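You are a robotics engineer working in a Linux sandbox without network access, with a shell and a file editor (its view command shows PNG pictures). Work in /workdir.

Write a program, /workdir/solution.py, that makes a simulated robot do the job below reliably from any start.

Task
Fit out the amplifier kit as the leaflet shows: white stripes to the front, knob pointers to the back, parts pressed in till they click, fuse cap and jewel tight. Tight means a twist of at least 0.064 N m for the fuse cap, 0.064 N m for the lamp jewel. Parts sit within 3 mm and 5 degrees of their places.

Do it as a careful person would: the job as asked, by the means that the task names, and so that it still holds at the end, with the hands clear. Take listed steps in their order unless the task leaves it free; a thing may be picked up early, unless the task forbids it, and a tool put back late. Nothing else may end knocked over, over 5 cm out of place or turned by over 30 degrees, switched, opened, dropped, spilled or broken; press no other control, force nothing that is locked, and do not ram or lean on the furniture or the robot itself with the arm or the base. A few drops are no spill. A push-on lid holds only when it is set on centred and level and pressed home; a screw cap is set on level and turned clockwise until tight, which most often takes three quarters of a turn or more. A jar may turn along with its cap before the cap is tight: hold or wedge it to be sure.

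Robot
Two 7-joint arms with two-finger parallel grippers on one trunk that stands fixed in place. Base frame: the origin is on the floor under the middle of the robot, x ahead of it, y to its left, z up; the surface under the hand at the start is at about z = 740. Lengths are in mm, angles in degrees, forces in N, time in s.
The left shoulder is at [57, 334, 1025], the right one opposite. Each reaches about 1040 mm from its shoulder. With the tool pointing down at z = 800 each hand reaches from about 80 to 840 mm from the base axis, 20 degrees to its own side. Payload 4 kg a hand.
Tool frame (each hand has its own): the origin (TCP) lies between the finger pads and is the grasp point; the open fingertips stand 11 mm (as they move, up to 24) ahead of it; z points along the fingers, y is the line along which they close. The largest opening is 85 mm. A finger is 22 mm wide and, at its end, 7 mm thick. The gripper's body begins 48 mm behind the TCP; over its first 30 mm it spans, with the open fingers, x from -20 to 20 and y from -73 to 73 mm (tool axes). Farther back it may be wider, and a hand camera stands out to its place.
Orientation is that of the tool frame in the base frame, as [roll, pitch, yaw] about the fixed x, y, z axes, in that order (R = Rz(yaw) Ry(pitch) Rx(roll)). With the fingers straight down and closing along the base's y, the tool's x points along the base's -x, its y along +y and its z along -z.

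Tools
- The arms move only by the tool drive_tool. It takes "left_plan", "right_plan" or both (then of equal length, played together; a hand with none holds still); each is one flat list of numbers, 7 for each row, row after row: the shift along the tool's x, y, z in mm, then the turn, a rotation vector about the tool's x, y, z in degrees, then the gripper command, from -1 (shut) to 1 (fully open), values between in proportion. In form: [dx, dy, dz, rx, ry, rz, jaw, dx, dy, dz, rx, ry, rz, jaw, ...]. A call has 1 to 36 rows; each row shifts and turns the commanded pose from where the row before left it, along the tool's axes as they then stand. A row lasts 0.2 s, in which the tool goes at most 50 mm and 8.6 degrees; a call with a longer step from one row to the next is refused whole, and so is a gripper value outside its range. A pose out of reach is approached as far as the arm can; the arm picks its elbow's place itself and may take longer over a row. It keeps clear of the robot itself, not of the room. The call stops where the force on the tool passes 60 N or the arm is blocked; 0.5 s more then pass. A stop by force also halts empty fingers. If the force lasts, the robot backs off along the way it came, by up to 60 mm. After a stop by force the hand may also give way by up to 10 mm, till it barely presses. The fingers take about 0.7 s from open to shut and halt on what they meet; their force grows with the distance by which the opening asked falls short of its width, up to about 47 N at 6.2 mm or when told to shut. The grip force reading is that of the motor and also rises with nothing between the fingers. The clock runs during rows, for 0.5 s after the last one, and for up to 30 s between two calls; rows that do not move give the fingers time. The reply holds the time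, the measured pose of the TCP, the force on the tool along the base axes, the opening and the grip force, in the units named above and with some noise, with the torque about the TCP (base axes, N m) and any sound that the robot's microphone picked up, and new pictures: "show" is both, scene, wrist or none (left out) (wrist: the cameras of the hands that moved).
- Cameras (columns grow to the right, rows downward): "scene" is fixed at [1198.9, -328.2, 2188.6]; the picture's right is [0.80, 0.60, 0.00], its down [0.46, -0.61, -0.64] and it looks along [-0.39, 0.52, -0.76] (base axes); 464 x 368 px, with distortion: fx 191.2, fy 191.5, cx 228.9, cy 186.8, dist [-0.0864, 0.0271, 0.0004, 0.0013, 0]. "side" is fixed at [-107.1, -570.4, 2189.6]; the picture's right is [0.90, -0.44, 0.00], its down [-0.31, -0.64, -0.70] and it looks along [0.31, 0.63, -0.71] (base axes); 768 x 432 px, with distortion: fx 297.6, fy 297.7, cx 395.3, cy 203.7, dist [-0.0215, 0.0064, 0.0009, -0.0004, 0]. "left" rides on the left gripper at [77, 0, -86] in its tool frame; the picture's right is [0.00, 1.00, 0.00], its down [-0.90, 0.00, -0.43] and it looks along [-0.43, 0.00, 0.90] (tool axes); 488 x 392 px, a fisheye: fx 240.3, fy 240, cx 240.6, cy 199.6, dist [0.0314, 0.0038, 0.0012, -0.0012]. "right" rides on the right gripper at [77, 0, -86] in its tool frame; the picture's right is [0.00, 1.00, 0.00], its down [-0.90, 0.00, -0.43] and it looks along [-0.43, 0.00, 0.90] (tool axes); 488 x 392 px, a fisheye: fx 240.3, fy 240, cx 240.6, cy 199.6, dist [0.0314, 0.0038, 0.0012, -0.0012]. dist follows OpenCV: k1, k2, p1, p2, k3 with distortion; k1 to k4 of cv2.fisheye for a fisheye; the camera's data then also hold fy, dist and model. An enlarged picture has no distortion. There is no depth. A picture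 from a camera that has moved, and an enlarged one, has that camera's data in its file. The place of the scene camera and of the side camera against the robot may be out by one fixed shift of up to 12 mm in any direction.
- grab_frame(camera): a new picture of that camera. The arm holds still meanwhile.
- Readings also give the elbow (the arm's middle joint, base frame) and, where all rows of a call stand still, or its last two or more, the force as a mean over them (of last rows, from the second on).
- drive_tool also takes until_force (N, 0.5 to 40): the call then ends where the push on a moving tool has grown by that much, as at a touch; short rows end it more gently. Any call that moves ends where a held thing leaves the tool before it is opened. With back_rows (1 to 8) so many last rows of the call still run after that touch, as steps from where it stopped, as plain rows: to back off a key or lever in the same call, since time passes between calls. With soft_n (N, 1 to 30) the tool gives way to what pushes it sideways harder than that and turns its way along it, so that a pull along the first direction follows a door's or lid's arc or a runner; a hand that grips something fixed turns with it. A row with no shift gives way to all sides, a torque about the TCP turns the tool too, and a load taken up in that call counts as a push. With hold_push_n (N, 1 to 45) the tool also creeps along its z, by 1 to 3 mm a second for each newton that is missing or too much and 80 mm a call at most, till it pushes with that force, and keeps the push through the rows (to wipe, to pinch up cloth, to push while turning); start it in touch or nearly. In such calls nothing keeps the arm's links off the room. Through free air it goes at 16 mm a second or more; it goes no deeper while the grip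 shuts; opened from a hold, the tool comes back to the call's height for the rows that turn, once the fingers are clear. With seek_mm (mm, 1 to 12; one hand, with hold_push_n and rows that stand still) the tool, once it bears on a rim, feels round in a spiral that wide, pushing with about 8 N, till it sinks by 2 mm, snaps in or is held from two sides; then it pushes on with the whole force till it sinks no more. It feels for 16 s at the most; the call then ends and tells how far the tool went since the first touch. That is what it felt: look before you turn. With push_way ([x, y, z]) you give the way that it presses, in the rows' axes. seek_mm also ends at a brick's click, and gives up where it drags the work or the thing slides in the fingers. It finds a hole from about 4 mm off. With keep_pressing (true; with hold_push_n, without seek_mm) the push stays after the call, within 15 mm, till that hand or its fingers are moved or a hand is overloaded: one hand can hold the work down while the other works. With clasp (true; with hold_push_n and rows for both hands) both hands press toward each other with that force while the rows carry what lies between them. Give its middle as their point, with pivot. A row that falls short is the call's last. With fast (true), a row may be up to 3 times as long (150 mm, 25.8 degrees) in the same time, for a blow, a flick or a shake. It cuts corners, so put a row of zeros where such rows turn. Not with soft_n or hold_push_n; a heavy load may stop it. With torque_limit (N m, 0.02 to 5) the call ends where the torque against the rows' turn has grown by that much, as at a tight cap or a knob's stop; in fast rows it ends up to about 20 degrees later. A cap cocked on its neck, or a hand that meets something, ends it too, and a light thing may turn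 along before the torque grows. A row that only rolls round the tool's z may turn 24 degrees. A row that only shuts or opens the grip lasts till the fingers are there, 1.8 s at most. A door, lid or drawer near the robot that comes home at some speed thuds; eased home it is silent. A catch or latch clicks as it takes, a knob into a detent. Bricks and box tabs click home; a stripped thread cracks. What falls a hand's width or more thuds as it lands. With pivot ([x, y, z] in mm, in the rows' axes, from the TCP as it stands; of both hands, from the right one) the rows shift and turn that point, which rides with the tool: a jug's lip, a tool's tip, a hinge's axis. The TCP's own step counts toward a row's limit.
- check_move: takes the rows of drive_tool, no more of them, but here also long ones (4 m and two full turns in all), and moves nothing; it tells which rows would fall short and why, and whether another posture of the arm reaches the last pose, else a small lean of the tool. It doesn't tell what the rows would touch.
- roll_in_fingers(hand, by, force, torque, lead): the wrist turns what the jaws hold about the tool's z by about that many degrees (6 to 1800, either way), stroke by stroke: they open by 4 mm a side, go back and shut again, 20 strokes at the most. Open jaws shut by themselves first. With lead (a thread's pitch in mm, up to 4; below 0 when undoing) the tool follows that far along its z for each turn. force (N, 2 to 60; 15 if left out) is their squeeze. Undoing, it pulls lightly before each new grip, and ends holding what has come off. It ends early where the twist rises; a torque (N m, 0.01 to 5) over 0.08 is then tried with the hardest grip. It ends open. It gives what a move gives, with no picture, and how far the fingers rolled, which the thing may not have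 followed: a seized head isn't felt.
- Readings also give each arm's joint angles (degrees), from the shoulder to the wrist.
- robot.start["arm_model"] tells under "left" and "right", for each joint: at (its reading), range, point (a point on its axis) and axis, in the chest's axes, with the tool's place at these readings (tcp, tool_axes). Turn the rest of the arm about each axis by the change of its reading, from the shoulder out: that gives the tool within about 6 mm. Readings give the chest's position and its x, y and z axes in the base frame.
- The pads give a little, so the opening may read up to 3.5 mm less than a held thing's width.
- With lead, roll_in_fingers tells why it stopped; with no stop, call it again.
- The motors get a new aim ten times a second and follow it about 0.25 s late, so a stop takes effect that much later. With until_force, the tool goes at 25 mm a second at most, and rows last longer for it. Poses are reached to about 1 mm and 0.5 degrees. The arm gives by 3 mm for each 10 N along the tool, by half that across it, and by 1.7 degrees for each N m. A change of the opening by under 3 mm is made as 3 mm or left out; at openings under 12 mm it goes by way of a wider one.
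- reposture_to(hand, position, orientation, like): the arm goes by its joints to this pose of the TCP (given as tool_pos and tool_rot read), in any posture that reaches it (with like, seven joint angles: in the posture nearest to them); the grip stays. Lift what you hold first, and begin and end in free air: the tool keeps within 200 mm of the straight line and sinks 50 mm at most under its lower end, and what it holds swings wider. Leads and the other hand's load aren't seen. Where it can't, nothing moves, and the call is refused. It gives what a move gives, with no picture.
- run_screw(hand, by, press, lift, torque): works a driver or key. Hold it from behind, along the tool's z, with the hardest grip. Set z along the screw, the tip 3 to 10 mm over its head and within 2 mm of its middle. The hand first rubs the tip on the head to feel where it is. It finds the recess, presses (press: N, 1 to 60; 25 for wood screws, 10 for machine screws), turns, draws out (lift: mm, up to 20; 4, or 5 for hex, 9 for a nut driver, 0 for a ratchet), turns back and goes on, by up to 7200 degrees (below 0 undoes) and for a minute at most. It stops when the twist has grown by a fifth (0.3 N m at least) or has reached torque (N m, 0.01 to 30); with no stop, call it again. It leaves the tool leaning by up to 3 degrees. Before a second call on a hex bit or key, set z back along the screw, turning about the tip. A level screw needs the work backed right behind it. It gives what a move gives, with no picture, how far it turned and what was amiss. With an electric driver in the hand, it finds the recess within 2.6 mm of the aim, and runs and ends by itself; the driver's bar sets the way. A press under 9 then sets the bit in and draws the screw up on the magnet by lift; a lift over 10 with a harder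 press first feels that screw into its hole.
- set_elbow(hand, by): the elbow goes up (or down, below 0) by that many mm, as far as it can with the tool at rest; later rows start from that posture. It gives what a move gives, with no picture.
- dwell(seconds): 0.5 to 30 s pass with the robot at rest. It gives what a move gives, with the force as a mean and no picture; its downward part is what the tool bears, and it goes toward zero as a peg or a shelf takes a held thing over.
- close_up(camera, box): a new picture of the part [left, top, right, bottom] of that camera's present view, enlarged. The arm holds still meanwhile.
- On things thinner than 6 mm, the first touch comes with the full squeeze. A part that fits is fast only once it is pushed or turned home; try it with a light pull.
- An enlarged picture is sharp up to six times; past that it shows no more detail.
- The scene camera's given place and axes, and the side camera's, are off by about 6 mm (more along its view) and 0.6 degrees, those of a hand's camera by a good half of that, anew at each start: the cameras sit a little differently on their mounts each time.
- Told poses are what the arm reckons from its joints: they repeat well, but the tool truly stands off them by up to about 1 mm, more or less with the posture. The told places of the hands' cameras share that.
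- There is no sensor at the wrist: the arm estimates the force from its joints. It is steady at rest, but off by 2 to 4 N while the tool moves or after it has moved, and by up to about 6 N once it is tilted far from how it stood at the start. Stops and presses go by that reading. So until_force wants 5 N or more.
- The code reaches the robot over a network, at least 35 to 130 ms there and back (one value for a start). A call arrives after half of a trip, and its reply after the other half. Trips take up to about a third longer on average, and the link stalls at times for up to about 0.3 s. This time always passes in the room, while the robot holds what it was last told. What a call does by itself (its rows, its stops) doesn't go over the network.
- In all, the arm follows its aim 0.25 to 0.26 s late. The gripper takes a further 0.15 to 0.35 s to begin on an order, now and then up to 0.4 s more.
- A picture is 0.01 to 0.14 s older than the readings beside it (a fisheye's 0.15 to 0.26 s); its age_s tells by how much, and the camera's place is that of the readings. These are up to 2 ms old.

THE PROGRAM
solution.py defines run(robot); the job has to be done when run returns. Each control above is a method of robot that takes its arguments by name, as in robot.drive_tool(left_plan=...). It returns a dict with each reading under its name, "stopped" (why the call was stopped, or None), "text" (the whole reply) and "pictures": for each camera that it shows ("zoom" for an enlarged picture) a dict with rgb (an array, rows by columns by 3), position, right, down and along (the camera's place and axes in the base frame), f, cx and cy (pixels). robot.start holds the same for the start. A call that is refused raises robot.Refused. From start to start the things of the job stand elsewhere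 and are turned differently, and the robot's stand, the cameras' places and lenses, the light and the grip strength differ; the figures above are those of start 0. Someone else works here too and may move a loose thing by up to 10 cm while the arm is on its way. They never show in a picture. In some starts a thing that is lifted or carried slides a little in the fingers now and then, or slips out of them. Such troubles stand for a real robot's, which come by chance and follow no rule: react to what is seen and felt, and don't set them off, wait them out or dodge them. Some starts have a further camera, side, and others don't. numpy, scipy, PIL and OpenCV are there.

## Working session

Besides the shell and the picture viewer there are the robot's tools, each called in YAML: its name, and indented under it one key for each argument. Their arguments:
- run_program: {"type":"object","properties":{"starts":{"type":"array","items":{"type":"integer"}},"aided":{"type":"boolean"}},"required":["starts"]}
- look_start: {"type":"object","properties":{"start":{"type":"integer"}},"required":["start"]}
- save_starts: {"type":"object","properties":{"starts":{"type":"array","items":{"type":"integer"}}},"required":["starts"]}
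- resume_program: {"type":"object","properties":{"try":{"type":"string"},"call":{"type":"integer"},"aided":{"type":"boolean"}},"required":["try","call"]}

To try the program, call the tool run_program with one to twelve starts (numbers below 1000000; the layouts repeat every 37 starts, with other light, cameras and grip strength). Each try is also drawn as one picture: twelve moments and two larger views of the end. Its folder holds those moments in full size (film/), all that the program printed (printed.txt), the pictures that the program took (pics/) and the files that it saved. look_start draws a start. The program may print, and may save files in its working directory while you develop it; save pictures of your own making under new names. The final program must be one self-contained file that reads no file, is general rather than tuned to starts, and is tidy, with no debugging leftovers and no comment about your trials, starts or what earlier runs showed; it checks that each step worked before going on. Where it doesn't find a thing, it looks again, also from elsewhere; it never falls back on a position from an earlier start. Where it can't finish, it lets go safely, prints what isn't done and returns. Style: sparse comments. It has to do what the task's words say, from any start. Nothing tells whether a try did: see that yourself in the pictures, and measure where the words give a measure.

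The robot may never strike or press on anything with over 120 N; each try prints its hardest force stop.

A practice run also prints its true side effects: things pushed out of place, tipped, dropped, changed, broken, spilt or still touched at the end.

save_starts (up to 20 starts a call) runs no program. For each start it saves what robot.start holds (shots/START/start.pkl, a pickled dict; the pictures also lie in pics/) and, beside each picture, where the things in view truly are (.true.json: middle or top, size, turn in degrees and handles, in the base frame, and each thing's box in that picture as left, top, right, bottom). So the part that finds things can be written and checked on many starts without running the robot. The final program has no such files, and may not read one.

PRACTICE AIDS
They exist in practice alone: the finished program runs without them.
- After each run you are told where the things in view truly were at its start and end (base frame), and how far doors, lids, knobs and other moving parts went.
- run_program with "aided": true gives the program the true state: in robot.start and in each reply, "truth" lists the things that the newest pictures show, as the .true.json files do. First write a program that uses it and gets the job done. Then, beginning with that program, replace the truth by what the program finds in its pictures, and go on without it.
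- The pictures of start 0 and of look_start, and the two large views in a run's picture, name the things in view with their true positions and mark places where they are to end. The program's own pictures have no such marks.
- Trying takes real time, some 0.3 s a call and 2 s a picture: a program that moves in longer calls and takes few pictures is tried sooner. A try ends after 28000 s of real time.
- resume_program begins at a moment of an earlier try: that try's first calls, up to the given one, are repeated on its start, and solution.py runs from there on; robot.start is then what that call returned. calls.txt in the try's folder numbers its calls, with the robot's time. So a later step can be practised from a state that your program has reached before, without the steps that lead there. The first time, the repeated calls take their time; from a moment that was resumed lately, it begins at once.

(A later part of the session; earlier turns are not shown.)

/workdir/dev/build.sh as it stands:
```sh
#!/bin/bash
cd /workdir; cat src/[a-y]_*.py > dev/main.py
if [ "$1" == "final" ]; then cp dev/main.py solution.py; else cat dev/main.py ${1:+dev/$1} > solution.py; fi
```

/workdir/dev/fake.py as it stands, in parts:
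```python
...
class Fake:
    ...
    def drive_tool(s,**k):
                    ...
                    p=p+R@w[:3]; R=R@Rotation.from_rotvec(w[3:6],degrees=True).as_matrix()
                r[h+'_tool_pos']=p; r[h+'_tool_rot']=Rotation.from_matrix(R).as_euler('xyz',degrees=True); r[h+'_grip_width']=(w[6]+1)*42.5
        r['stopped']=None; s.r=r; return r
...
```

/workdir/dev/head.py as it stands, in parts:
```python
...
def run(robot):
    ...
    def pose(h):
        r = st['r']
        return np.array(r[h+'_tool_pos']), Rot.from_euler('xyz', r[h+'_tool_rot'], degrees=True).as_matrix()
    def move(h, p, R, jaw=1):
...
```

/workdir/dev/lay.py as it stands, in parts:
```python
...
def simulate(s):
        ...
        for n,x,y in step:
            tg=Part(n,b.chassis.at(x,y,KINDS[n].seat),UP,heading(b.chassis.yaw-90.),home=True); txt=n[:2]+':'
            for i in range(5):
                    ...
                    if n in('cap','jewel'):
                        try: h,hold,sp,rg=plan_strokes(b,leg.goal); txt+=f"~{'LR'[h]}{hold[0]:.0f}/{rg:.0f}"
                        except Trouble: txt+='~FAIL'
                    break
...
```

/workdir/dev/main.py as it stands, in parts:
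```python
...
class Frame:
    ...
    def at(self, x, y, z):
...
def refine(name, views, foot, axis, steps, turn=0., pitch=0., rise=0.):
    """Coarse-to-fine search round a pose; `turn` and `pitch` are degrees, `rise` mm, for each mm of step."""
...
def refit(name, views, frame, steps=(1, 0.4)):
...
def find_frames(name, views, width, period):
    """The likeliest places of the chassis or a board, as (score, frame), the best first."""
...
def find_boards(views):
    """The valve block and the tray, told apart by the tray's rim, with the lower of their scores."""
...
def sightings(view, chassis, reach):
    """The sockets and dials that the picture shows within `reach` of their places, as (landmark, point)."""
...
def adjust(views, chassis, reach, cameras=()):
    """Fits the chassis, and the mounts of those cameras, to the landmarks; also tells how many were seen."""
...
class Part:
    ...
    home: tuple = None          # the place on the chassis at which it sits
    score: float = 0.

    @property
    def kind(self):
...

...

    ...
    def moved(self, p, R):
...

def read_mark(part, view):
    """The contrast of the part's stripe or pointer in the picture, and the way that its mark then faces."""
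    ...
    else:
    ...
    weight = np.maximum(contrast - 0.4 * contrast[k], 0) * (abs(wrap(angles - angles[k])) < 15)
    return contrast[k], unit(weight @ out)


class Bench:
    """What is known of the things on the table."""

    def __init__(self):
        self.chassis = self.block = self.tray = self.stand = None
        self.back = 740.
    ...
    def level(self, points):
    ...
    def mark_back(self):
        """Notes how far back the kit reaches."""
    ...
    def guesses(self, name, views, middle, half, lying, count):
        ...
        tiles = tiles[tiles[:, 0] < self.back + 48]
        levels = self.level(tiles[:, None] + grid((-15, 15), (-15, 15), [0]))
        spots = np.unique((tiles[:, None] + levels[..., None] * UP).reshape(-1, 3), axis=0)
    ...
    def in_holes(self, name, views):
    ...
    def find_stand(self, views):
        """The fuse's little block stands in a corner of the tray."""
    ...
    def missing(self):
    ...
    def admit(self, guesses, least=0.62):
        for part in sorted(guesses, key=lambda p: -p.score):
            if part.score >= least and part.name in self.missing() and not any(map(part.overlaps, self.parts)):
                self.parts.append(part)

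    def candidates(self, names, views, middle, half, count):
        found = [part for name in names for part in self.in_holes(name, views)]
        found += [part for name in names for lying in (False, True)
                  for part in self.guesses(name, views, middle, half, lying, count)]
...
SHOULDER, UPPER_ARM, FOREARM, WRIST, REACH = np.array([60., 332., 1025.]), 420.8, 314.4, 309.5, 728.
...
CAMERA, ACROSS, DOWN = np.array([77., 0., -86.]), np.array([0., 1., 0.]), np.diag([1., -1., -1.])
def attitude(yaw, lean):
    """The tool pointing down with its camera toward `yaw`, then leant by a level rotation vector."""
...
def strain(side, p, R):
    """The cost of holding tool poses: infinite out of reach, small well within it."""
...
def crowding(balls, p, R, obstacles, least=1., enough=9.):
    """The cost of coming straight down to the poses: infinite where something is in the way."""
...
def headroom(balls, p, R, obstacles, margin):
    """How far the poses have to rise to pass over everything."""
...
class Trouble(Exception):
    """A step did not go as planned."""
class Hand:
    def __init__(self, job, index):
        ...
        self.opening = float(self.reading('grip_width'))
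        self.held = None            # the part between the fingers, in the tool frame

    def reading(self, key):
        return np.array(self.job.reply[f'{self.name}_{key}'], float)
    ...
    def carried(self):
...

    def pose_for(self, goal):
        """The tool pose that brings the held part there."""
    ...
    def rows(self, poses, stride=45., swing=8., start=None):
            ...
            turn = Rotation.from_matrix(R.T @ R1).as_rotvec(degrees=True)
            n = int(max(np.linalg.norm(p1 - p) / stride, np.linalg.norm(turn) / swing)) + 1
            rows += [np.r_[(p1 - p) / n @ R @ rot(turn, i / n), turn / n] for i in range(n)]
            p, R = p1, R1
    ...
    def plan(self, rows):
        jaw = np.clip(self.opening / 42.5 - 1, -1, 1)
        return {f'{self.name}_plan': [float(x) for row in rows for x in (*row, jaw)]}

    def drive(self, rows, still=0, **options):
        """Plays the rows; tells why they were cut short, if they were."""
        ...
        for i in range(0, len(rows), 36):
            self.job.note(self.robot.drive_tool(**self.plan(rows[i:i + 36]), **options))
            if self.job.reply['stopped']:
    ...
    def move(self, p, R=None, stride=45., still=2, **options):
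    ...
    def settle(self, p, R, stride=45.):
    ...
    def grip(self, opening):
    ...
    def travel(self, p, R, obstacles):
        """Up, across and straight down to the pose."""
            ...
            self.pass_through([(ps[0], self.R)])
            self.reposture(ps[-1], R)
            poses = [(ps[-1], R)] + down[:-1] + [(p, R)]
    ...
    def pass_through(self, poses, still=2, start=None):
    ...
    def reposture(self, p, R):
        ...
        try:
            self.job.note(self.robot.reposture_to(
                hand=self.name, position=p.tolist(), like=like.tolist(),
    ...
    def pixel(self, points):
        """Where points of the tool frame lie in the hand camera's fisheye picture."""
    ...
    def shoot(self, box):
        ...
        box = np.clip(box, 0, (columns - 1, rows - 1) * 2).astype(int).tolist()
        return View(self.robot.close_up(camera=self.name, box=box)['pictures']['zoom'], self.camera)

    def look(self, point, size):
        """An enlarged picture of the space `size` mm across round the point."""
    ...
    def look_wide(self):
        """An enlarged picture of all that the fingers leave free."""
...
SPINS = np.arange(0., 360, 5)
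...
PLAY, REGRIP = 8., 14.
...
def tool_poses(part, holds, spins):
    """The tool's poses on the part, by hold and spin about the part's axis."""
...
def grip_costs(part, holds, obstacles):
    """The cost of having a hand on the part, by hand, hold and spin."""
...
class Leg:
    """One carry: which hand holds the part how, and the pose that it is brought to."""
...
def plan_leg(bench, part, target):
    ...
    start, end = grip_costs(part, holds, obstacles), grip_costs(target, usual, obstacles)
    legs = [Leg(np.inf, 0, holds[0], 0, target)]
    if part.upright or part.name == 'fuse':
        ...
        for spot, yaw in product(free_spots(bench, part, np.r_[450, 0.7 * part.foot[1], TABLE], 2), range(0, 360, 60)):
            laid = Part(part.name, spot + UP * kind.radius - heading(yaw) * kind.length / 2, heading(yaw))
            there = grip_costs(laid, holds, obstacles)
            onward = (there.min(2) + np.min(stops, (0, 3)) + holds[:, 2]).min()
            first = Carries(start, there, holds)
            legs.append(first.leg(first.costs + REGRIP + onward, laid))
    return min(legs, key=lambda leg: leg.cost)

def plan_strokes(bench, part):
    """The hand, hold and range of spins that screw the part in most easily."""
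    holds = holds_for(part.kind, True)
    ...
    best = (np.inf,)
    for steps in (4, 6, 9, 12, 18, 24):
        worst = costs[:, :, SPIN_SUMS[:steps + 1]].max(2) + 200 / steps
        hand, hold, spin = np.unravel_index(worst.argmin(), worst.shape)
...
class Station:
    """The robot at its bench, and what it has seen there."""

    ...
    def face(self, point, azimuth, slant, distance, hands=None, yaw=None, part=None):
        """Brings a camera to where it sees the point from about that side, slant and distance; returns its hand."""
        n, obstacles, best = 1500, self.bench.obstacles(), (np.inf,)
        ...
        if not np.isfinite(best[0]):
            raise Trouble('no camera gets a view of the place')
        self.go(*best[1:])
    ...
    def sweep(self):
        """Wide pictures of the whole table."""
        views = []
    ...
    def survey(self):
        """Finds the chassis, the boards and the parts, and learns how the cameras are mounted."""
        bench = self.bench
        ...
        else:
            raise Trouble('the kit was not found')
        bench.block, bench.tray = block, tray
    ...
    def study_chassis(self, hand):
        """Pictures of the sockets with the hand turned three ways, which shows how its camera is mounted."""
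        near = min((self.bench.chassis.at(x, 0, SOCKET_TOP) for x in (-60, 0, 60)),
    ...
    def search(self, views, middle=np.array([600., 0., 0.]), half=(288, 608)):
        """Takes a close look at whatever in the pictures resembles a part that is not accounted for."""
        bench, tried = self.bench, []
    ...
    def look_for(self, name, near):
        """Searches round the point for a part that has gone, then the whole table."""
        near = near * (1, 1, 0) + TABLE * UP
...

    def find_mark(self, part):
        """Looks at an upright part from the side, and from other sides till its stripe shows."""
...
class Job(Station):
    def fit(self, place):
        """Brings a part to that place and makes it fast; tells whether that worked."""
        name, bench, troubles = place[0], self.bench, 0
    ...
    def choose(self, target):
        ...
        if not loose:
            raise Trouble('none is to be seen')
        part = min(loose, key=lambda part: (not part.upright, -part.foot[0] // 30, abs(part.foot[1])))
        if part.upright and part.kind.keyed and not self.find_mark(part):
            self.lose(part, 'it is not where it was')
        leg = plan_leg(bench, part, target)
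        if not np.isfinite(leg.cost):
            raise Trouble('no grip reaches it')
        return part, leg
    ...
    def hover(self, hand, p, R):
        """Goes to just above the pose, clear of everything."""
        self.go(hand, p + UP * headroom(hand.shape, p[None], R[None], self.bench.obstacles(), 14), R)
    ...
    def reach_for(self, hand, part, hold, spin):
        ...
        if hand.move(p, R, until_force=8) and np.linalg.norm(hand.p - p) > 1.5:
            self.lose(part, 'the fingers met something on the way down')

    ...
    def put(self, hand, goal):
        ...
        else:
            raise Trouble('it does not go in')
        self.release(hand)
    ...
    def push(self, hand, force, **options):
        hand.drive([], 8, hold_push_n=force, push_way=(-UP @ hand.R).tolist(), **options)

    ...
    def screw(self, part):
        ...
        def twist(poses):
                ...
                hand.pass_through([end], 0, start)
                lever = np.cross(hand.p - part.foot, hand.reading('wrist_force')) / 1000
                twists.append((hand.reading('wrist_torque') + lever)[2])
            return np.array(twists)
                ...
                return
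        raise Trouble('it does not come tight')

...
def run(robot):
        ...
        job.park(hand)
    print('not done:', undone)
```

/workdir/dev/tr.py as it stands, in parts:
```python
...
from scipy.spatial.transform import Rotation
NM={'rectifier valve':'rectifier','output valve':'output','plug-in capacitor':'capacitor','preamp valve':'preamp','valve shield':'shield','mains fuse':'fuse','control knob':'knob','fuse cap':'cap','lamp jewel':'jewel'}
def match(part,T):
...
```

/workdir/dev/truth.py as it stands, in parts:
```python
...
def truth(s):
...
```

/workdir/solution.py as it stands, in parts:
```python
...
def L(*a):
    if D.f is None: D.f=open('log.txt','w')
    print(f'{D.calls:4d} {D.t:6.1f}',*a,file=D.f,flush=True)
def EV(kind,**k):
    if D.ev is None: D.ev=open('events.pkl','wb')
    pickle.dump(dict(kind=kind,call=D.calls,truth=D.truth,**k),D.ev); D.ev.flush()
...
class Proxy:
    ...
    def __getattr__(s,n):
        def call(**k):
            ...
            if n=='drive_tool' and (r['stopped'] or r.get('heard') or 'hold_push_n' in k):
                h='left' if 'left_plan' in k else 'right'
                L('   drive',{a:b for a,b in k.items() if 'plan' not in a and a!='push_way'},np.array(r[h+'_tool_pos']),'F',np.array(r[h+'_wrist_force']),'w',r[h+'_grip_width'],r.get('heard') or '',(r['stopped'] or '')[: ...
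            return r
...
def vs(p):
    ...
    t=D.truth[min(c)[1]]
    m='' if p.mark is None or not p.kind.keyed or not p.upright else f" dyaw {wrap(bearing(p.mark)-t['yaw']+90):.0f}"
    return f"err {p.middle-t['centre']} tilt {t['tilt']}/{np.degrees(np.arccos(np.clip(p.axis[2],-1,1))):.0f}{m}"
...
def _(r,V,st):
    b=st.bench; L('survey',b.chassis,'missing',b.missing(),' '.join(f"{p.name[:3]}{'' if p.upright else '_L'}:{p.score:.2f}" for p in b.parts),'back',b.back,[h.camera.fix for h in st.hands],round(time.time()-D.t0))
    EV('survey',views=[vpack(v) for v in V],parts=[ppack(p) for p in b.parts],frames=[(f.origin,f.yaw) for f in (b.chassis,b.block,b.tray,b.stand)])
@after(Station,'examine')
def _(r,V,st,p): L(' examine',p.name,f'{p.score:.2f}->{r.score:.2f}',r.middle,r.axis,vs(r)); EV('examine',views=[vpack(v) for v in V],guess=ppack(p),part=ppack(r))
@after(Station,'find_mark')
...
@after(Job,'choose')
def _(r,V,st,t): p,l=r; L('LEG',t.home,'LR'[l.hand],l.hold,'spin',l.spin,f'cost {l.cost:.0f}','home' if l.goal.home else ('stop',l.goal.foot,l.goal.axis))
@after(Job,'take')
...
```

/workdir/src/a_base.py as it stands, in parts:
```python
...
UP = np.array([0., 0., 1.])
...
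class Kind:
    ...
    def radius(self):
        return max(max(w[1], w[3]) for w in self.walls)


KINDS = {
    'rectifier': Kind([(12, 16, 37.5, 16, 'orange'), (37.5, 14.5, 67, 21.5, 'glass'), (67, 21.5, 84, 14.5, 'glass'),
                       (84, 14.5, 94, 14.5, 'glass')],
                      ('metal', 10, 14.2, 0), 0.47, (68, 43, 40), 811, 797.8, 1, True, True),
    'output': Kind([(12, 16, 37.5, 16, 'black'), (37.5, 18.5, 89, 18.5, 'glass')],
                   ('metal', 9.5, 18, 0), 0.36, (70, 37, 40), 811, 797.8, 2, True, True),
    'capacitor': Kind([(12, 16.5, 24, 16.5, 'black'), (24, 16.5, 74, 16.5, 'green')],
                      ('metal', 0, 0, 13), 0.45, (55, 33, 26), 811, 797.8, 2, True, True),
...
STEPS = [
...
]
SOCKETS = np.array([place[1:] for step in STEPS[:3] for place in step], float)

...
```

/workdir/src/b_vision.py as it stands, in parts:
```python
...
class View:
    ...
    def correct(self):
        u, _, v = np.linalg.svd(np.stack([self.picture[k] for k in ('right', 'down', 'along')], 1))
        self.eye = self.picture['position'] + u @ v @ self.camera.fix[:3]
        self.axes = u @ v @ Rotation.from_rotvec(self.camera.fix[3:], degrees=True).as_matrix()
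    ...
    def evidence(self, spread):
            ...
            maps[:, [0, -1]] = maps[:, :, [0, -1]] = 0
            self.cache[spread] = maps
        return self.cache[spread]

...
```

```bash
cd /workdir
grep -h "took\|hold w" runs/025_start30/log.txt | sed 's/ | now.*//; s/F \[[^]]*\]//' | cut -c13-120 | paste - - | awk '{$1=$1};1' | cut -c1-200
```

```text
took w 42.8 err [-0.59 -0.28 0.9 ] tilt 0/0 dyaw 0 hold w 42.8 moved [-0.01 0. 1. ] nominal err [-0.91 0.98 0.6 ] tilt 0/0 dyaw 1
took w 36.7 err [-0.17 0.82 0.05] tilt 0/0 dyaw 1 hold w 36.7 moved [-0. 0. 0.75] nominal err [-0.33 0.71 0.45] tilt 0/0 dyaw 1
took w 36.7 err [-0.7 0.38 -0.05] tilt 0/0 dyaw 2 hold w 36.4 moved [0.01 0. 5. ] nominal err [-0.59 0.45 2.95] tilt 0/0 dyaw 10
took w 32.8 err [0.73 1.32 0.7 ] tilt 0/0 dyaw -0 hold w 32.8 moved [0.01 0. 1.5 ] nominal err [0.54 0.77 0.3 ] tilt 0/0 dyaw -1
took w 32.8 err [-0.23 1.29 0.8 ] tilt 0/0 dyaw 1 hold w 32.8 moved [0. 0. 1.5] nominal err [-0.24 0.88 0.2 ] tilt 0/0 dyaw 1
took w 26.8 err [-1.22 1.08 0.7 ] tilt 0/0 dyaw 1 hold w 26.8 moved [0. 0. 1.5] nominal err [-0.14 0.07 0.7 ] tilt 1/0 dyaw 0
took w 26.8 err [-0.25 1.05 0.7 ] tilt 0/0 dyaw 1 hold w 26.8 moved [0.01 0. 1.75] nominal err [-0.15 0.8 1. ] tilt 1/0 dyaw 1
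took w 26.8 err [-0.16 1.62 0.6 ] tilt 0/0 dyaw -3 hold w 26.8 moved [-0.01 0. 2.25] nominal err [0.44 1.15 0.2 ] tilt 0/0 dyaw -3
took w 26.8 err [0.34 1.03 0.8 ] tilt 0/0 dyaw -0 hold w 26.8 moved [-0. 0. 2.] nominal err [0.92 1.14 0.5 ] tilt 0/0 dyaw 0
took w 36.7 err [-0.37 0.17 0.2 ] tilt 0/0 hold w 36.4 moved [0. 0. 1.25] nominal err [-0.24 0.19 0.4 ] tilt 0/0
took w 35.6 err [ 0.27 0.21 -0.3 ] tilt 0/0 hold w 35.6 moved [ 0.02 0. -5.75] nominal err [ 0.18 0.56 -8.2 ] tilt 0/0
took w 36.0 err [ 1.01 0.11 -0. ] tilt 0/0 hold w 36.0 moved [-0.01 0. 1.75] nominal err [-0.94 -0.5 0.3 ] tilt 0/0
took w 36.4 err [0.23 0.82 0.1 ] tilt 0/0 hold w 36.4 moved [0. 0. 1.] nominal err [-0.1 -0.1 -0.2] tilt 1/0
took w 22.9 no truth hold w 22.9 moved [0. 0. 1.5] nominal no truth
took w 23.6 no truth hold w 23.6 moved [-0.01 0. -1.5 ] nominal no truth
took w 23.9 no truth
```

```bash
cd /workdir; python - <<'E'
s=open('src/a_base.py').read()
s=s.replace('''        return max(max(w[1], w[3]) for w in self.walls)
''','''        return max(max(w[1], w[3]) for w in self.walls)

    @property
    def rest(self):
        """Lying on a level surface: the height of its middle, and the slope of its axis."""
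        middle, points = self.length / 2, [w[k:k + 2] for w in self.walls for k in (0, 2)]
        return max((r0 + (r1 - r0) * (middle - z0) / (z1 - z0), (r1 - r0) / (z1 - z0))
                   for (z0, r0), (z1, r1) in product(points, points) if z0 < middle < z1)
''')
open('src/a_base.py','w').write(s)

s=open('src/b_vision.py').read()
s=s.replace('''            self.cache[spread] = maps
''','''            self.cache = {**dict(list(self.cache.items())[-3:]), spread: maps}
''')
open('src/b_vision.py','w').write(s)

s=open('src/c_find.py').read()
s=s.replace('''    score: float = 0.

''','''    fast: bool = False          # pressed or screwed home
    score: float = 0.

''')
s=s.replace('''def read_mark(part, view):''','''def laid(name, point, yaw):
    """The part lying on a level surface, with its middle over the point."""
    height, slope = KINDS[name].rest
    axis = unit(heading(yaw) + slope * UP)
    return Part(name, point + height * UP - axis * KINDS[name].length / 2, axis)


def score_of(part, views):
    return agreement(part.name, views, part.foot[None], part.axis[None], np.zeros((1, 3)), 0.5)[0, 0]


def fitted(part, views, steps, free=False):
    """The part where the pictures show it, scored; if `free`, its height and slope are sought too."""
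    turn = 2.5 * (not part.upright)
    _, foot, axis = refine(part.name, views, part.foot, part.axis, steps, turn, turn * free, free)
    part = replace(part, foot=foot, axis=axis)
    return replace(part, score=score_of(part, views))


def read_mark(part, view):''')
s=s.replace('''    return contrast[k], unit(weight @ out)
''','''    return contrast[k], unit(weight @ out)


def clear_mark(part, views):
    """The way that the part's mark faces, if one of the pictures shows it plainly."""
    contrast, mark = max((read_mark(part, view) for view in views), key=lambda found: found[0])
    return mark if contrast > 0.28 else None
''')
s=s.replace('''            if part.score >= least and part.name in self.missing() and not any(map(part.overlaps, self.parts)):
                self.parts.append(part)
''','''            if part.score >= least and part.name in self.missing() and not any(map(part.overlaps, self.parts)):
                for target in (self.target(place) for step in STEPS for place in step if place[0] == part.name):
                    if part.upright and np.linalg.norm(part.foot - target.foot) < 6:
                        part.home = target.home
                self.parts.append(part)
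''')
s=s.replace('''        levels = self.level(tiles[:, None]''','''        tiles = tiles[np.hypot(tiles[:, 0], abs(tiles[:, 1]) - 330) < 900]
        levels = self.level(tiles[:, None]''') if False else s
open('src/c_find.py','w').write(s)

s=open('src/d_arm.py').read()
s=s.replace('''            n = int(max(np.linalg.norm(p1 - p) / stride, np.linalg.norm(turn) / swing)) + 1
''','''            roll = np.linalg.norm(np.r_[p1 - p, turn[:2]]) < 1e-6
            n = int(max(np.linalg.norm(p1 - p) / stride, np.linalg.norm(turn) / (23 if roll else swing))) + 1
''')
s=s.replace("[float(x) for row in rows for x in (*row, jaw)]","[round(float(x), 5) for row in rows for x in (*row, jaw)]")
s=s.replace('''        self.held = None            # the part between the fingers, in the tool frame
''','''        self.held = None            # the part between the fingers, in the tool frame
        self.misses = []            # (point, how far from it this hand's camera saw the landmark there)
''')
s=s.replace('''    def pose_for(self, goal):''','''    def closed_on(self, part):
        return -3.5 < self.width - part.kind.grip[1] < 2.5

    def pose_for(self, goal):''')
open('src/d_arm.py','w').write(s)

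s=open('src/e_plan.py').read()
s=s.replace('''    legs = [Leg(np.inf''','''    end += (abs(wrap(SPINS)) > 45) * (7 if kind.plug else 2)    # from the front, the camera sees stripe and dials
    legs = [Leg(np.inf''')
s=s.replace('''            laid = Part(part.name, spot + UP * kind.radius - heading(yaw) * kind.length / 2, heading(yaw))
            there = grip_costs(laid, holds, obstacles)''','''            stop = laid(part.name, spot, yaw)
            there = grip_costs(stop, holds, obstacles)''').replace("REGRIP + onward, laid))","REGRIP + onward, stop))")
s=s.replace('''def plan_strokes(bench, part):
    """The hand, hold and range of spins that screw the part in most easily."""''','''def plan_strokes(bench, part, ranges):
    """The hand, hold, first spin and range of spins that turn the part in its place most easily."""''')
s=s.replace('''    for steps in (4, 6, 9, 12, 18, 24):
''','''    for steps in np.array(ranges) // 5:
''')
open('src/e_plan.py','w').write(s)
E
sed -i 's/plan_strokes(b,leg.goal)/plan_strokes(b,leg.goal,(20,30,45,60,90,120))/; s/UP,heading(b.chassis.yaw-90.),home=True)/UP,heading(b.chassis.yaw-90.),home=(n,x,y))/' dev/lay.py
cat > src/f_eyes.py <<'E'


# ---------------------------------------------------------------- looking round

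class Station:
    """The robot at its bench, and what it has seen there."""

    def __init__(self, robot):
        self.robot, self.reply, self.heard = robot, robot.start, ''
        self.hands, self.bench = [Hand(self, 0), Hand(self, 1)], Bench()
        self.dice = np.random.default_rng(0)

    def note(self, reply):
        self.reply = reply
        self.heard += str(reply.get('heard') or '')

    def go(self, hand, p, R):
        self.park(self.hands[1 - hand.index])
        unseen = [(0, 0, 0, 2000, 2000, 0, 828)] * int(np.linalg.norm((p - hand.p)[:2]) > 60)
        hand.travel(p, R, self.bench.obstacles() + unseen)

    def park(self, hand):
        p = np.array([380., 460. * hand.side, 1010.])
        if np.linalg.norm(hand.p - p) > 20:
            hand.travel(p, attitude(90. * hand.side, np.zeros(3)), self.bench.obstacles())

    def face(self, point, azimuth, slant, distance, hands=None, yaw=None, part=None):
        """Brings a camera to where it sees the point from about that side, slant and distance; returns its hand."""
        n, obstacles, best = 1500, self.bench.obstacles(), (np.inf,)
        for spread in (1, 2.5, 4):
            miss = self.dice.normal(size=(n, 6)) * spread
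            away = rot(UP, azimuth + 15 * miss[:, 0]) @ rot(ACROSS, slant + 6 * miss[:, 1]) @ UP
            eye = point + away * distance * np.exp(0.12 * miss[:, 2:3])
            turn = self.dice.uniform(0, 360, n) if yaw is None else yaw + 15 * miss[:, 3]
            R = attitude(turn, np.c_[12 * miss[:, 4:], np.zeros(n)])
            p = eye - R @ CAMERA
            aside = self.hands[0].pixel(((point - p)[:, None] @ R)[:, 0]) - (240, 135)
            cost = (miss[:, :3] ** 2).sum(1) + 0.3 * (miss[:, 3:] ** 2).sum(1) + ((aside / (60, 45)) ** 2).sum(1)
            keep = np.argsort(cost)[:400]
            p, R, away, cost = p[keep], R[keep], away[keep], cost[keep]
            if part:
                sight = (point + away[:, None] * np.arange(part.kind.radius, 150, 6)[:, None]).reshape(-1, 3)
                hidden = crowding(np.zeros((1, 4)), sight, np.eye(3), self.bench.obstacles(part), 0.5, 14)
                cost += np.minimum(hidden.reshape(len(p), -1).max(1), 30) / 2
            for hand in hands or self.hands:
                total = (cost + 0.5 * strain(hand.side, p, R) + crowding(hand.shape, p, R, obstacles, 15, 30)
                         + np.linalg.norm(p - hand.p, axis=1) / 200 + np.linalg.norm(R - hand.R, axis=(1, 2)))
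                k = total.argmin()
                best = min(best, (total[k], hand, p[k], R[k]), key=lambda option: option[0])
            if best[0] < 15 * spread:
                break
        if not np.isfinite(best[0]):
            raise Trouble('no camera gets a view of the place')
        self.go(*best[1:])
        return best[1]

    def sweep(self):
        """Wide pictures of the whole table."""
        views = []
        for hand in self.hands:
            views += [self.face(np.array([x, y * hand.side, TABLE]), 180, slant, 350, [hand]).look_wide() for x, y, slant
                      in ((470, 500, 3), (700, 500, 18), (700, 290, 18), (470, 290, 3), (470, 80, 3), (700, 80, 18))]
            hand.camera.balance(views[-6:])
        return views

    def find_chassis(self, views):
        fits = [adjust(views, frame, 10) for _, frame in find_frames('chassis', views, 320, 360)[:4]]
        chassis, count = max(fits, key=lambda fit: fit[1])
        if count >= 5:
            self.bench.chassis = chassis
        return count >= 5

    def survey(self):
        """Finds the chassis, the boards and the parts, and learns how the cameras are mounted."""
        bench = self.bench
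        for _ in range(3):
            wide = self.sweep()
            score, block, tray = find_boards(wide)
            if self.find_chassis(wide) and score > 0.6:
                break
        else:
            raise Trouble('the kit was not found')
        bench.block, bench.tray = block, tray
        bench.mark_back()
        bench.parts = [Part('rectifier', frame.at(x, y, TRAY_FLOOR), UP)
                       for frame in (block, tray) for x, y in PITCH * grid((-1, 0, 1), (-1, 0, 1))]
        sockets, near = [], {}
        for hand in self.hands[::-1]:
            sockets += self.study_chassis(hand)
            frame = max((block, tray), key=lambda frame: frame.origin[1] * hand.side)
            middle = frame.at(0, 0, 770)
            near[frame is tray] = [self.face(middle, side, 22, 270, [hand]).look(middle, 270) for side in (140, 220)]
        for reach in (8, 3):
            bench.chassis, _ = adjust(wide + sockets, bench.chassis, reach, [hand.camera for hand in self.hands])
        for view in near[0] + near[1]:
            view.correct()
        for hand, views in zip(self.hands, (sockets[3:], sockets[:3])):
            for view in views:
                self.note_misses(hand, view)

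        bench.block, bench.tray, bench.parts = refit('block', near[0], block)[1], refit('tray', near[1], tray)[1], []
        bench.find_stand(near[1])
        bench.admit([part for name in KINDS if KINDS[name].plug for part in bench.in_holes(name, near[0])]
                    + bench.in_holes('fuse', near[1]))
        bench.admit([part for name in bench.missing() if not KINDS[name].plug
                     for part in bench.guesses(name, near[1], bench.tray.origin, 96, False, 6)], 0.72)
        for part in bench.parts:
            part.mark = clear_mark(part, near[not part.kind.plug]) if part.kind.keyed else None
        self.search(wide + near[0] + near[1])

    def study_chassis(self, hand):
        """Pictures of the sockets with the hand turned three ways, which shows how its camera is mounted."""
        near = min((self.bench.chassis.at(x, 0, SOCKET_TOP) for x in (-60, 0, 60)),
                   key=lambda point: np.linalg.norm(point - SHOULDER * (1, hand.side, 1)))
        return [self.face(near, 180 if k == 0 else yaw, slant, distance, [hand], yaw).look(near, 220)
                for k, (yaw, slant, distance) in enumerate(((150 * hand.side, 20, 260), (60 * hand.side, 8, 190),
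                                                            (-70 * hand.side, 8, 190)))]

    def note_misses(self, hand, view):
        seen = sightings(view, self.bench.chassis, 4)
        hand.misses += [(point, point - self.bench.chassis.at(*mark)) for mark, point in seen]
        return len(seen)

    def check_chassis(self):
        """Sees whether the chassis still stands where it did, and follows it if not."""
        bench, was = self.bench, self.bench.chassis
        points = [was.at(x, -60, DECK) for x in (-50, 50)]
        chassis, count = adjust([self.face(point, was.yaw - 90, 12, 280).look(point, 260) for point in points], was, 14)
        if count < 3 and self.find_chassis(self.sweep()):
            chassis = bench.chassis
        if max(np.linalg.norm(chassis.at(x, 0, 0) - was.at(x, 0, 0)) for x in (-160, 160)) > 2:
            bench.chassis = chassis
            bench.parts = [replace(bench.target(part.home), fast=part.fast) if part.home else part
                           for part in bench.parts]
            for hand in self.hands:
                hand.misses = []

    def search(self, views, middle=np.array([600., 0., 0.]), half=(288, 608)):
        """Takes a close look at whatever in the pictures resembles a part that is not accounted for."""
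        bench, tried = self.bench, []
        for guess in bench.candidates(bench.missing(), views, middle, half, 5):
            known = any(map(guess.overlaps, bench.parts + [other for other in tried if other.name == guess.name]))
            if guess.name in bench.missing() and guess.score > 0.33 and not known and len(tried) < 12:
                tried.append(guess)
                bench.admit([self.examine(guess)])
        bench.mark_back()

    def examine(self, guess):
        """The part's pose and score from two close pictures; of one that lies, both ways round are tried."""
        name, middle, steps = guess.name, guess.middle, (3, 1.5, 0.6, 0.3)
        if guess.upright:
            sides, guesses = (140, 220), [guess]
        else:
            yaw = bearing(guess.axis)
            sides = sorted(yaw + np.array([25, 155, 205, 335]), key=lambda side: heading(side)[0])[:2]
            guesses = [laid(name, np.r_[middle[:2], self.bench.level(middle)], yaw + turn) for turn in (0, 180)]
        views = [self.face(middle, side, 32, 230, part=guess).look(middle, guess.kind.length + 60) for side in sides]
        fits = [(fit.score - 0.12 * free, fit) for free in (False, True)
                for fit in (fitted(guess, views, steps, free) for guess in guesses)]
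        part = max(fits, key=lambda fit: fit[0])[1]
        part.mark = clear_mark(part, views) if part.upright and part.kind.keyed else None
        return part

    def look_for(self, name, near):
        """Searches round the point for a part that has gone, then the whole table."""
        near = near * (1, 1, 0) + TABLE * UP
        views = [self.face(near, side, 15, 310).look(near, 380) for side in (120, 240)]
        self.search(views, near, 144)
        if name in self.bench.missing():
            self.search(self.sweep())

    def find_mark(self, part):
        """Looks at an upright part from one side after another till its stripe shows squarely."""
        base, first = part.foot + 20 * UP, 180 if part.mark is None else bearing(part.mark)
        for turn in (0, 70, -70, 140, -140):
            side = first + turn if part.mark is None else bearing(part.mark)
            view = self.face(base, side, 38, 210, part=part).look(part.middle, part.kind.length + 30)
            fit = fitted(part, [view], (1.2, 0.6, 0.3, 0.15))
            part.mark = clear_mark(fit, [view]) if fit.score > 0.5 else None
            if part.mark is not None and (part.name == 'knob' or part.mark @ unit((view.eye - base) * (1, 1, 0)) > 0.6):
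                break
        return part.mark is not None
E
cat > src/g_job.py <<'E'


# ---------------------------------------------------------------- the job

class Job(Station):
    def __init__(self, robot):
        super().__init__(robot)
        self.last_seen, self.source = {}, None

    def fit(self, place):
        """Brings a part to that place and makes it fast; tells whether that worked."""
        troubles = 0
        for _ in range(14):
            try:
                part = next((part for part in self.bench.parts if part.home == place), None)
                if not part:
                    self.carry(*self.choose(self.bench.target(place)))
                elif part.fast or troubles == 6:
                    return part.fast
                elif part.name in SCREWED:
                    self.screw(part)
                else:
                    self.fasten(part)
            except Trouble as trouble:
                print(f'{place[0]}: {trouble}')
                self.recover()
                troubles += 1
                if troubles == 6:
                    break
        return False

    def choose(self, target):
        """A loose part for the target, and its next carry."""
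        bench, name = self.bench, target.name
        if name in bench.missing():
            self.look_for(name, self.last_seen.get(name, bench.chassis.origin))
        loose = [part for part in bench.parts if part.name == name and not part.home]
        for part in sorted(loose, key=lambda part: (not part.upright, part.foot[0] // 30, abs(part.foot[1]))):
            if part.upright and part.kind.keyed and part.mark is None and not self.find_mark(part):
                self.lose(part, 'its mark is not to be seen')
            leg = plan_leg(bench, part, target)
            if np.isfinite(leg.cost):
                return part, leg
        if loose:
            self.lose(loose[0], 'no grip reaches it')
        raise Trouble('none is to be seen')

    def lose(self, part, why):
        self.bench.parts.remove(part)
        self.last_seen[part.name] = part.middle
        raise Trouble(why)

    def hover(self, hand, p, R):
        """Goes to just above the pose, clear of everything."""
        self.go(hand, p + UP * headroom(hand.shape, p[None], R[None], self.bench.obstacles(), 16), R)

    def carry(self, part, leg):
        hand = self.hands[leg.hand]
        self.take(hand, part, leg.hold, leg.spin)
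        self.bench.parts.remove(part)
        self.source = replace(part, home=None)
        self.put(hand, leg.goal)

    def reach_for(self, hand, part, hold, spin):
        """Brings the open fingers down round the part, after a last look at it."""
        def pose():
            return [x[0, 0] for x in tool_poses(part, hold[None], [spin])]
        hand.opening = part.kind.grip[1] + PLAY
        self.hover(hand, *pose())
        view = hand.look(part.middle, part.kind.length + 40)
        fit = fitted(part, [view], (1.2, 0.6, 0.3, 0.15))
        self.log_fit(part, fit, view)
        if fit.score > 0.5 and np.linalg.norm(fit.middle - part.middle) < (2 if part.home else 5):
            part.foot, part.axis = fit.foot, fit.axis
        elif not part.home:
            self.lose(part, 'it is not where it was')
        p, R = pose()
        hand.settle(np.r_[p[:2], hand.p[2]], R)
        if hand.move(p, R, until_force=8) and np.linalg.norm(hand.p - p) > 1.5:
            self.lose(part, 'the fingers met something on the way down')

    def take(self, hand, part, hold, spin):
        self.reach_for(hand, part, hold, spin)
        held = part.moved(-hand.p @ hand.R, hand.R.T)
        hand.grip(0)
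        if not hand.closed_on(part):
            self.lose(part, f'the fingers closed to {hand.width} mm')
        hand.held = replace(held, foot=held.foot * (1, 0, 1), axis=unit(held.axis * (1, 0, 1)))
        self.offset = self.seen_slide(hand)[0]

    def seen_slide(self, hand):
        """How far along its axis the held part appears from where it is taken to be, and the picture."""
        part, slides = hand.carried, np.arange(-16, 16, 0.25)
        view = hand.look(part.middle, part.kind.length + 40)
        scores = agreement(part.name, [view], part.foot[None], part.axis[None], np.outer(slides, part.axis), 0.6)[0]
        return slides[(scores - 0.003 * abs(slides)).argmax()], view

    def check_hold(self, hand):
        """Follows the part if it has slid or turned in the fingers; tells whether its mark was seen."""
        if not hand.closed_on(hand.held):
            raise Trouble('it slipped out of the fingers')
        slide, view = self.seen_slide(hand)
        hand.held.foot = hand.held.foot + (slide - self.offset) * hand.held.axis
        part = hand.carried
        if not part.kind.keyed or not part.upright:
            return False
        mark = clear_mark(fitted(part, [view], (0.5, 0.2, 0.1)), [view])
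        if mark is None or part.kind.plug and mark @ unit((view.eye - part.foot) * (1, 1, 0)) < 0.55:
            return False
        hand.held.mark = mark @ hand.R
        return True

    def aim(self, hand, goal):
        """The goal, corrected by where this hand's camera sees, and saw, the sockets and dials round it."""
        fresh = self.note_misses(hand, hand.look(goal.foot, 240))
        if not hand.misses:
            return goal
        points, misses = np.array(hand.misses).transpose(1, 0, 2)
        weights = 0.8 ** np.arange(len(points))[::-1] / (1 + (np.linalg.norm(points - goal.foot, axis=1) / 60) ** 2)
        weights[:len(points) - fresh] *= 0.3
        return replace(goal, foot=goal.foot + weights @ misses / weights.sum())

    def put(self, hand, goal):
        """Carries the held part to the goal, sets it in, and presses it home if that is its place."""
        self.hover(hand, *hand.pose_for(goal))
        self.check_hold(hand)
        aimed, height = self.aim(hand, goal) if goal.home else goal, hand.p[2]
        for _ in range(3):
            p, R = hand.pose_for(aimed)
            hand.settle(np.r_[p[:2], height], R)
            self.heard = ''
            if self.set_in(hand, aimed):
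                break
            hand.move(np.r_[hand.p[:2], height], stride=10)
            self.check_hold(hand)
        else:
            raise Trouble('it does not go in')
        goal = replace(goal, mark=None if not goal.home else goal.mark)
        if goal.home and goal.name not in SCREWED:
            goal.fast = goal.name == 'fuse' or self.press(hand, goal, not goal.kind.keyed or self.check_hold(hand))
        self.release(hand)
        self.bench.parts.append(goal)

    def push(self, hand, force, **options):
        hand.drive([], 8, hold_push_n=force, push_way=(-UP @ hand.R).tolist(), **options)

    def set_in(self, hand, goal):
        """Lets the held part down into its place, feeling round if it catches; tells whether it got there."""
        def gap():
            return hand.carried.foot[2] - goal.foot[2]
        p, R = hand.pose_for(goal)
        if goal.home:
            depth = goal.kind.rim - goal.kind.seat
        else:
            depth = SPIGOT * (goal.upright and (goal.name == 'fuse' or goal.foot[2] < self.bench.level(goal.foot) - 6))
        if not hand.move(p + (depth + 5) * UP, R, still=0, until_force=8):
            hand.move(p - 3 * UP, R, stride=2.5, until_force=8)
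        if not depth:
            return abs(gap()) < 5
        if gap() > 0.35 * depth:
            self.push(hand, 10, seek_mm=3)
        if gap() > 0.35 * depth + 1.5:
            self.check_hold(hand)
        return gap() < 0.35 * depth + 1.5

    def press(self, hand, goal, mark_seen):
        """Trues up the held part's mark, then presses till it clicks; tells whether it did."""
        part = hand.carried
        miss = wrap(bearing(goal.mark) - bearing(part.mark))
        if 'snap' not in self.heard and part.kind.keyed and mark_seen and abs(miss) > 1:
            hand.move(part.foot + rot(UP, miss) @ (hand.p - part.foot), rot(UP, miss) @ hand.R)
        for force in (25, 35, 45, 45):
            if mark_seen and 'snap' not in self.heard:
                self.push(hand, force)
        return 'snap' in self.heard

    def fasten(self, part):
        """Presses home a part that stands loose in its place, after a look at its mark."""
        if part.kind.keyed and not self.find_mark(part):
            self.lose(part, 'its mark is not to be seen')
        index, hold, spin, _ = plan_strokes(self.bench, part, [20])
        hand = self.hands[index]
        self.take(hand, part, hold, spin - 10)
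        self.heard = ''
        part.fast = part.name == 'fuse' or self.press(hand, self.bench.target(part.home), True)
        self.release(hand)
        if not part.fast:
            raise Trouble('it does not click')

    def release(self, hand):
        hand.grip(hand.width + PLAY)
        hand.held = None

    def screw(self, part):
        """Turns the part clockwise, stroke by stroke, till the fingers slip on it."""
        index, hold, spin, sweep = plan_strokes(self.bench, part, (20, 30, 45, 60, 90, 120))
        hand = self.hands[index]
        self.reach_for(hand, part, hold, spin)
        poses = list(zip(*(x[0] for x in tool_poses(part, hold[None], np.linspace(spin, spin - sweep, 7)))))

        def twist(poses, readings):
            total, step = 0, 6 // readings
            for k in range(0, 6, step):
                hand.pass_through(poses[k + 1:k + step + 1] if hold[0] else [poses[k + step]], 0, poses[k])
                lever = np.cross(hand.p - part.foot, hand.reading('wrist_force')) / 1000
                total += (hand.reading('wrist_torque') + lever)[2]
            return total / readings
        tight = 0
        for stroke in range(int(1800 / sweep)):
            hand.grip(0)
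            if not hand.closed_on(part):
                self.lose(part, f'the fingers closed to {hand.width} mm')
            readings = 6 if tight else 2
            torque = twist(poses, readings)
            hand.grip(part.kind.grip[1] + PLAY)
            torque -= twist(poses[::-1], readings)
            self.log('stroke', part.name, stroke * sweep, sweep, hold[0], readings, round(torque, 2))
            tight = tight + 1 if torque > 0.15 else 0
            if tight == 2:
                part.fast = True
                return
        raise Trouble('it does not come tight')

    def recover(self):
        """Puts back what a hand still holds, opens the hands, and checks the chassis if no part is astray."""
        for hand in self.hands:
            if hand.opening == 0:
                hand.drive([], 4)
            if hand.held and hand.closed_on(hand.held):
                try:
                    self.put(hand, self.source)
                except Trouble:
                    self.last_seen[hand.held.name] = hand.carried.middle
                    hand.move(hand.p - 250 * UP * hand.closed_on(hand.held), until_force=8)
            elif hand.held:
                self.last_seen[hand.held.name] = hand.carried.middle
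            if hand.opening == 0:
                self.release(hand)
        if not self.bench.missing():
            self.check_chassis()

    def log(self, *args):
        pass

    def log_fit(self, *args):
        pass


def run(robot):
    job = Job(robot)
    job.survey()
    undone = [place for step in STEPS for place in step if not job.fit(place)]
    for hand in job.hands:
        job.park(hand)
    print('not done:', undone)
E
python - <<'E'
s=open('/workdir/src/a_base.py').read()
s=s.replace("SOCKETS = np","SCREWED = ('cap', 'jewel')\nSOCKETS = np")
open('/workdir/src/a_base.py','w').write(s)
E
cat > dev/h_log.py <<'E'

import pickle, time, traceback, functools, resource
np.set_printoptions(precision=2, suppress=True, linewidth=250)
NM={'rectifier valve':'rectifier','output valve':'output','plug-in capacitor':'capacitor','preamp valve':'preamp','valve shield':'shield','mains fuse':'fuse','control knob':'knob','fuse cap':'cap','lamp jewel':'jewel'}
class D: calls=0; truth=[]; job=None; f=None; ev=None; t=0; t0=time.time(); views=[]
def L(*a):
    if D.f is None: D.f=open('log.txt','w')
    print(f'{D.calls:4d} {D.t:6.1f}',*a,file=D.f,flush=True)
def EV(kind,**k):
    if D.ev is None: D.ev=open('events.pkl','wb')
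    pickle.dump(dict(kind=kind,call=D.calls,truth=D.truth,**k),D.ev); D.ev.flush()
def ppack(p): return None if p is None else (p.name,p.foot,p.axis,p.mark,p.home)
def bpack(b): return dict(parts=[ppack(p) for p in b.parts],frames=[f and (f.origin,f.yaw) for f in (b.chassis,b.block,b.tray,b.stand)],back=b.back)
class Proxy:
    def __init__(s,r): s.r=r; s.start=r.start; s.Refused=r.Refused
    def __getattr__(s,n):
        def call(**k):
            D.calls+=1; r=getattr(s.r,n)(**k); D.t=r.get('t',D.t)
            if n=='close_up': D.truth=r.get('truth',[])
            if n=='reposture_to': L('   reposture',k['hand'],np.array(k['position']))
            if n=='drive_tool' and (r['stopped'] or r.get('heard') or 'hold_push_n' in k):
                h='left' if 'left_plan' in k else 'right'
                L('   drive',*[f'{a[:5]}={b}' for a,b in k.items() if 'plan' not in a and a!='push_way'],np.array(r[h+'_tool_pos']),'F',np.array(r[h+'_wrist_force']),'w',r[h+'_grip_width'],r.get('heard') or '',(r['stopped'] or '').split(': ')[-1][:45])
            return r
        return call
def near(p):
    c=[(np.linalg.norm(np.array(t['centre'])-p.middle),i) for i,t in enumerate(D.truth) if NM.get(t['name'])==p.name]
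    return D.truth[min(c)[1]] if c and min(c)[0]<25 else None
def vs(p,R=np.eye(3)):
    t=near(p)
    if not t: return 'no truth'
    m='' if p.mark is None or not p.kind.keyed or not p.upright else f" dyaw {wrap(bearing(p.mark)-t['yaw']+90):.0f}"
    return f"err {np.round((p.middle-t['centre'])@R,1)} tilt {t['tilt']}/{np.degrees(np.arccos(np.clip(p.axis[2],-1,1))):.0f}{m}"
def after(cls,name):
    def deco(g):
        f=getattr(cls,name)
        @functools.wraps(f)
        def w(*a,**k):
            n=len(D.views); r=f(*a,**k); g(r,D.views[n:],*a,**k); return r
        setattr(cls,name,w)
    return deco
_shoot=Hand.shoot
def shoot(self,box):
    v=_shoot(self,box); D.views.append(dict(call=D.calls,hand=self.index,fix=self.camera.fix.copy(),cast=self.camera.cast.copy(),p=self.p,R=self.R,w=self.width)); return v
Hand.shoot=shoot
def log(self,*a): L(*a)
Job.log=log
def log_fit(self,part,fit,view): L('  reach',part.name,f'{fit.score:.2f}','moved',np.round(fit.middle-part.middle,1),vs(fit)); EV('reach',views=D.views[-1:],part=ppack(part),fit=ppack(fit),score=fit.score)
Job.log_fit=log_fit
@after(Station,'survey')
def _(r,V,st):
    b=st.bench; L('survey',*[f'{f.origin[:2].round()}{f.yaw:.0f}' for f in (b.chassis,b.block,b.tray)],'missing',b.missing(),' '.join(f"{p.name[:3]}{'' if p.upright else '_L'}:{p.score:.2f}" for p in b.parts),'back',round(b.back),round(time.time()-D.t0))
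    EV('survey',views=V,fixes=[(h.camera.fix,h.camera.cast) for h in st.hands],**bpack(b))
@after(Station,'examine')
def _(r,V,st,p): L(' examine',p.name,f'{p.score:.2f}->{r.score:.2f}',r.middle.round(1),r.axis,vs(r)); EV('examine',views=V,guess=ppack(p),part=ppack(r),score=r.score)
_se=Station.search
def se(st,views,*a): EV('search',views=D.views[-len(views):],args=a,**bpack(st.bench)); L(' search',st.bench.missing(),len(views)); return _se(st,views,*a)
Station.search=se
@after(Station,'find_mark')
def _(r,V,st,p): L(' mark',p.name,r,len(V),vs(p)); EV('mark',views=V,part=ppack(p))
@after(Station,'check_chassis')
def _(r,V,st): L(' chassis',st.bench.chassis)
@after(Job,'choose')
def _(r,V,st,t): p,l=r; L('LEG',t.home,'LR'[l.hand],l.hold[:2],'spin',l.spin,f'cost {l.cost:.0f}','home' if l.goal.home else f'stop {l.goal.foot.round()} {l.goal.axis}'); EV('leg',part=ppack(p),goal=ppack(l.goal),**bpack(st.bench))
@after(Job,'take')
def _(r,V,st,h,p,*a): L('  took w',h.width,'off',st.offset,vs(h.carried,h.R)); EV('took',views=V[-1:],held=ppack(h.held))
_ch=Job.check_hold
def ch(st,h):
    was=replace(h.held); r=_ch(st,h); L('  hold w',h.width,r,'slide',round((h.held.foot-was.foot)@was.axis,1),'was',vs(was.moved(h.p,h.R),h.R),'| now',vs(h.carried,h.R)); EV('hold',views=D.views[-1:],held=ppack(was),now=ppack(h.held)); return r
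Job.check_hold=ch
@after(Job,'aim')
def _(r,V,st,h,g): L('  aim',(r.foot-g.foot)[:2]); EV('aim',views=V,goal=ppack(g))
@after(Job,'set_in')
def _(r,V,st,h,g): L('  set_in',r,'off',(h.carried.foot-g.foot).round(1))
def look_back(st,h,g,tag):
    st.hover(h,h.p,h.R); h.look(g.middle,g.kind.length+40); L('  '+tag,g.name,g.fast,vs(g),round(time.time()-D.t0)); EV(tag,views=D.views[-1:],goal=ppack(g))
@after(Job,'put')
def _(r,V,st,h,g): look_back(st,h,st.bench.parts[-1],'put')
@after(Job,'screw')
def _(r,V,st,g): look_back(st,min(st.hands,key=lambda h:np.linalg.norm(h.p-g.foot)),g,'screwed')
_rec=Job.recover
def rec(st):
    L('TROUBLE',traceback.format_exc().strip().split('\n')[-1].split('Trouble: ')[-1]); _rec(st)
Job.recover=rec
_run=run
def run(robot):
    try: _run(Proxy(robot))
    except BaseException: L(traceback.format_exc()); print(traceback.format_exc()[-200:])
    L('end',round(time.time()-D.t0),'cpu',round(time.process_time()),'MB',resource.getrusage(resource.RUSAGE_SELF).ru_maxrss//1000)
E
dev/build.sh h_log.py; cd dev; python -c "
from main import *
for n,k in KINDS.items(): print(n,k.rest)"; python lay.py 1
```

```text
rectifier (20.0, 0.1)
output (18.5, 0.0)
capacitor (16.5, 0.0)
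preamp (14.357142857142858, -0.031746031746031744)
shield (18.5, 0.0)
fuse (3.15, 0.0)
cap (11.5, 0.0)
jewel (12.0, 0.0)
knob (11.68, -0.22000000000000006)
1 re:L0 ou:L0 ou:L8 ca:L0 ca:L0 pr:L0 pr:L0 pr:L0 pr:L-70>L0 sh:R12 sh:R4 sh:R0 sh:R0 fu:R20(40) ca:R12~L-4/120 je:R0(31)~L0/90 kn:R0 kn:R0 kn:R0 kn:R12 11s
```

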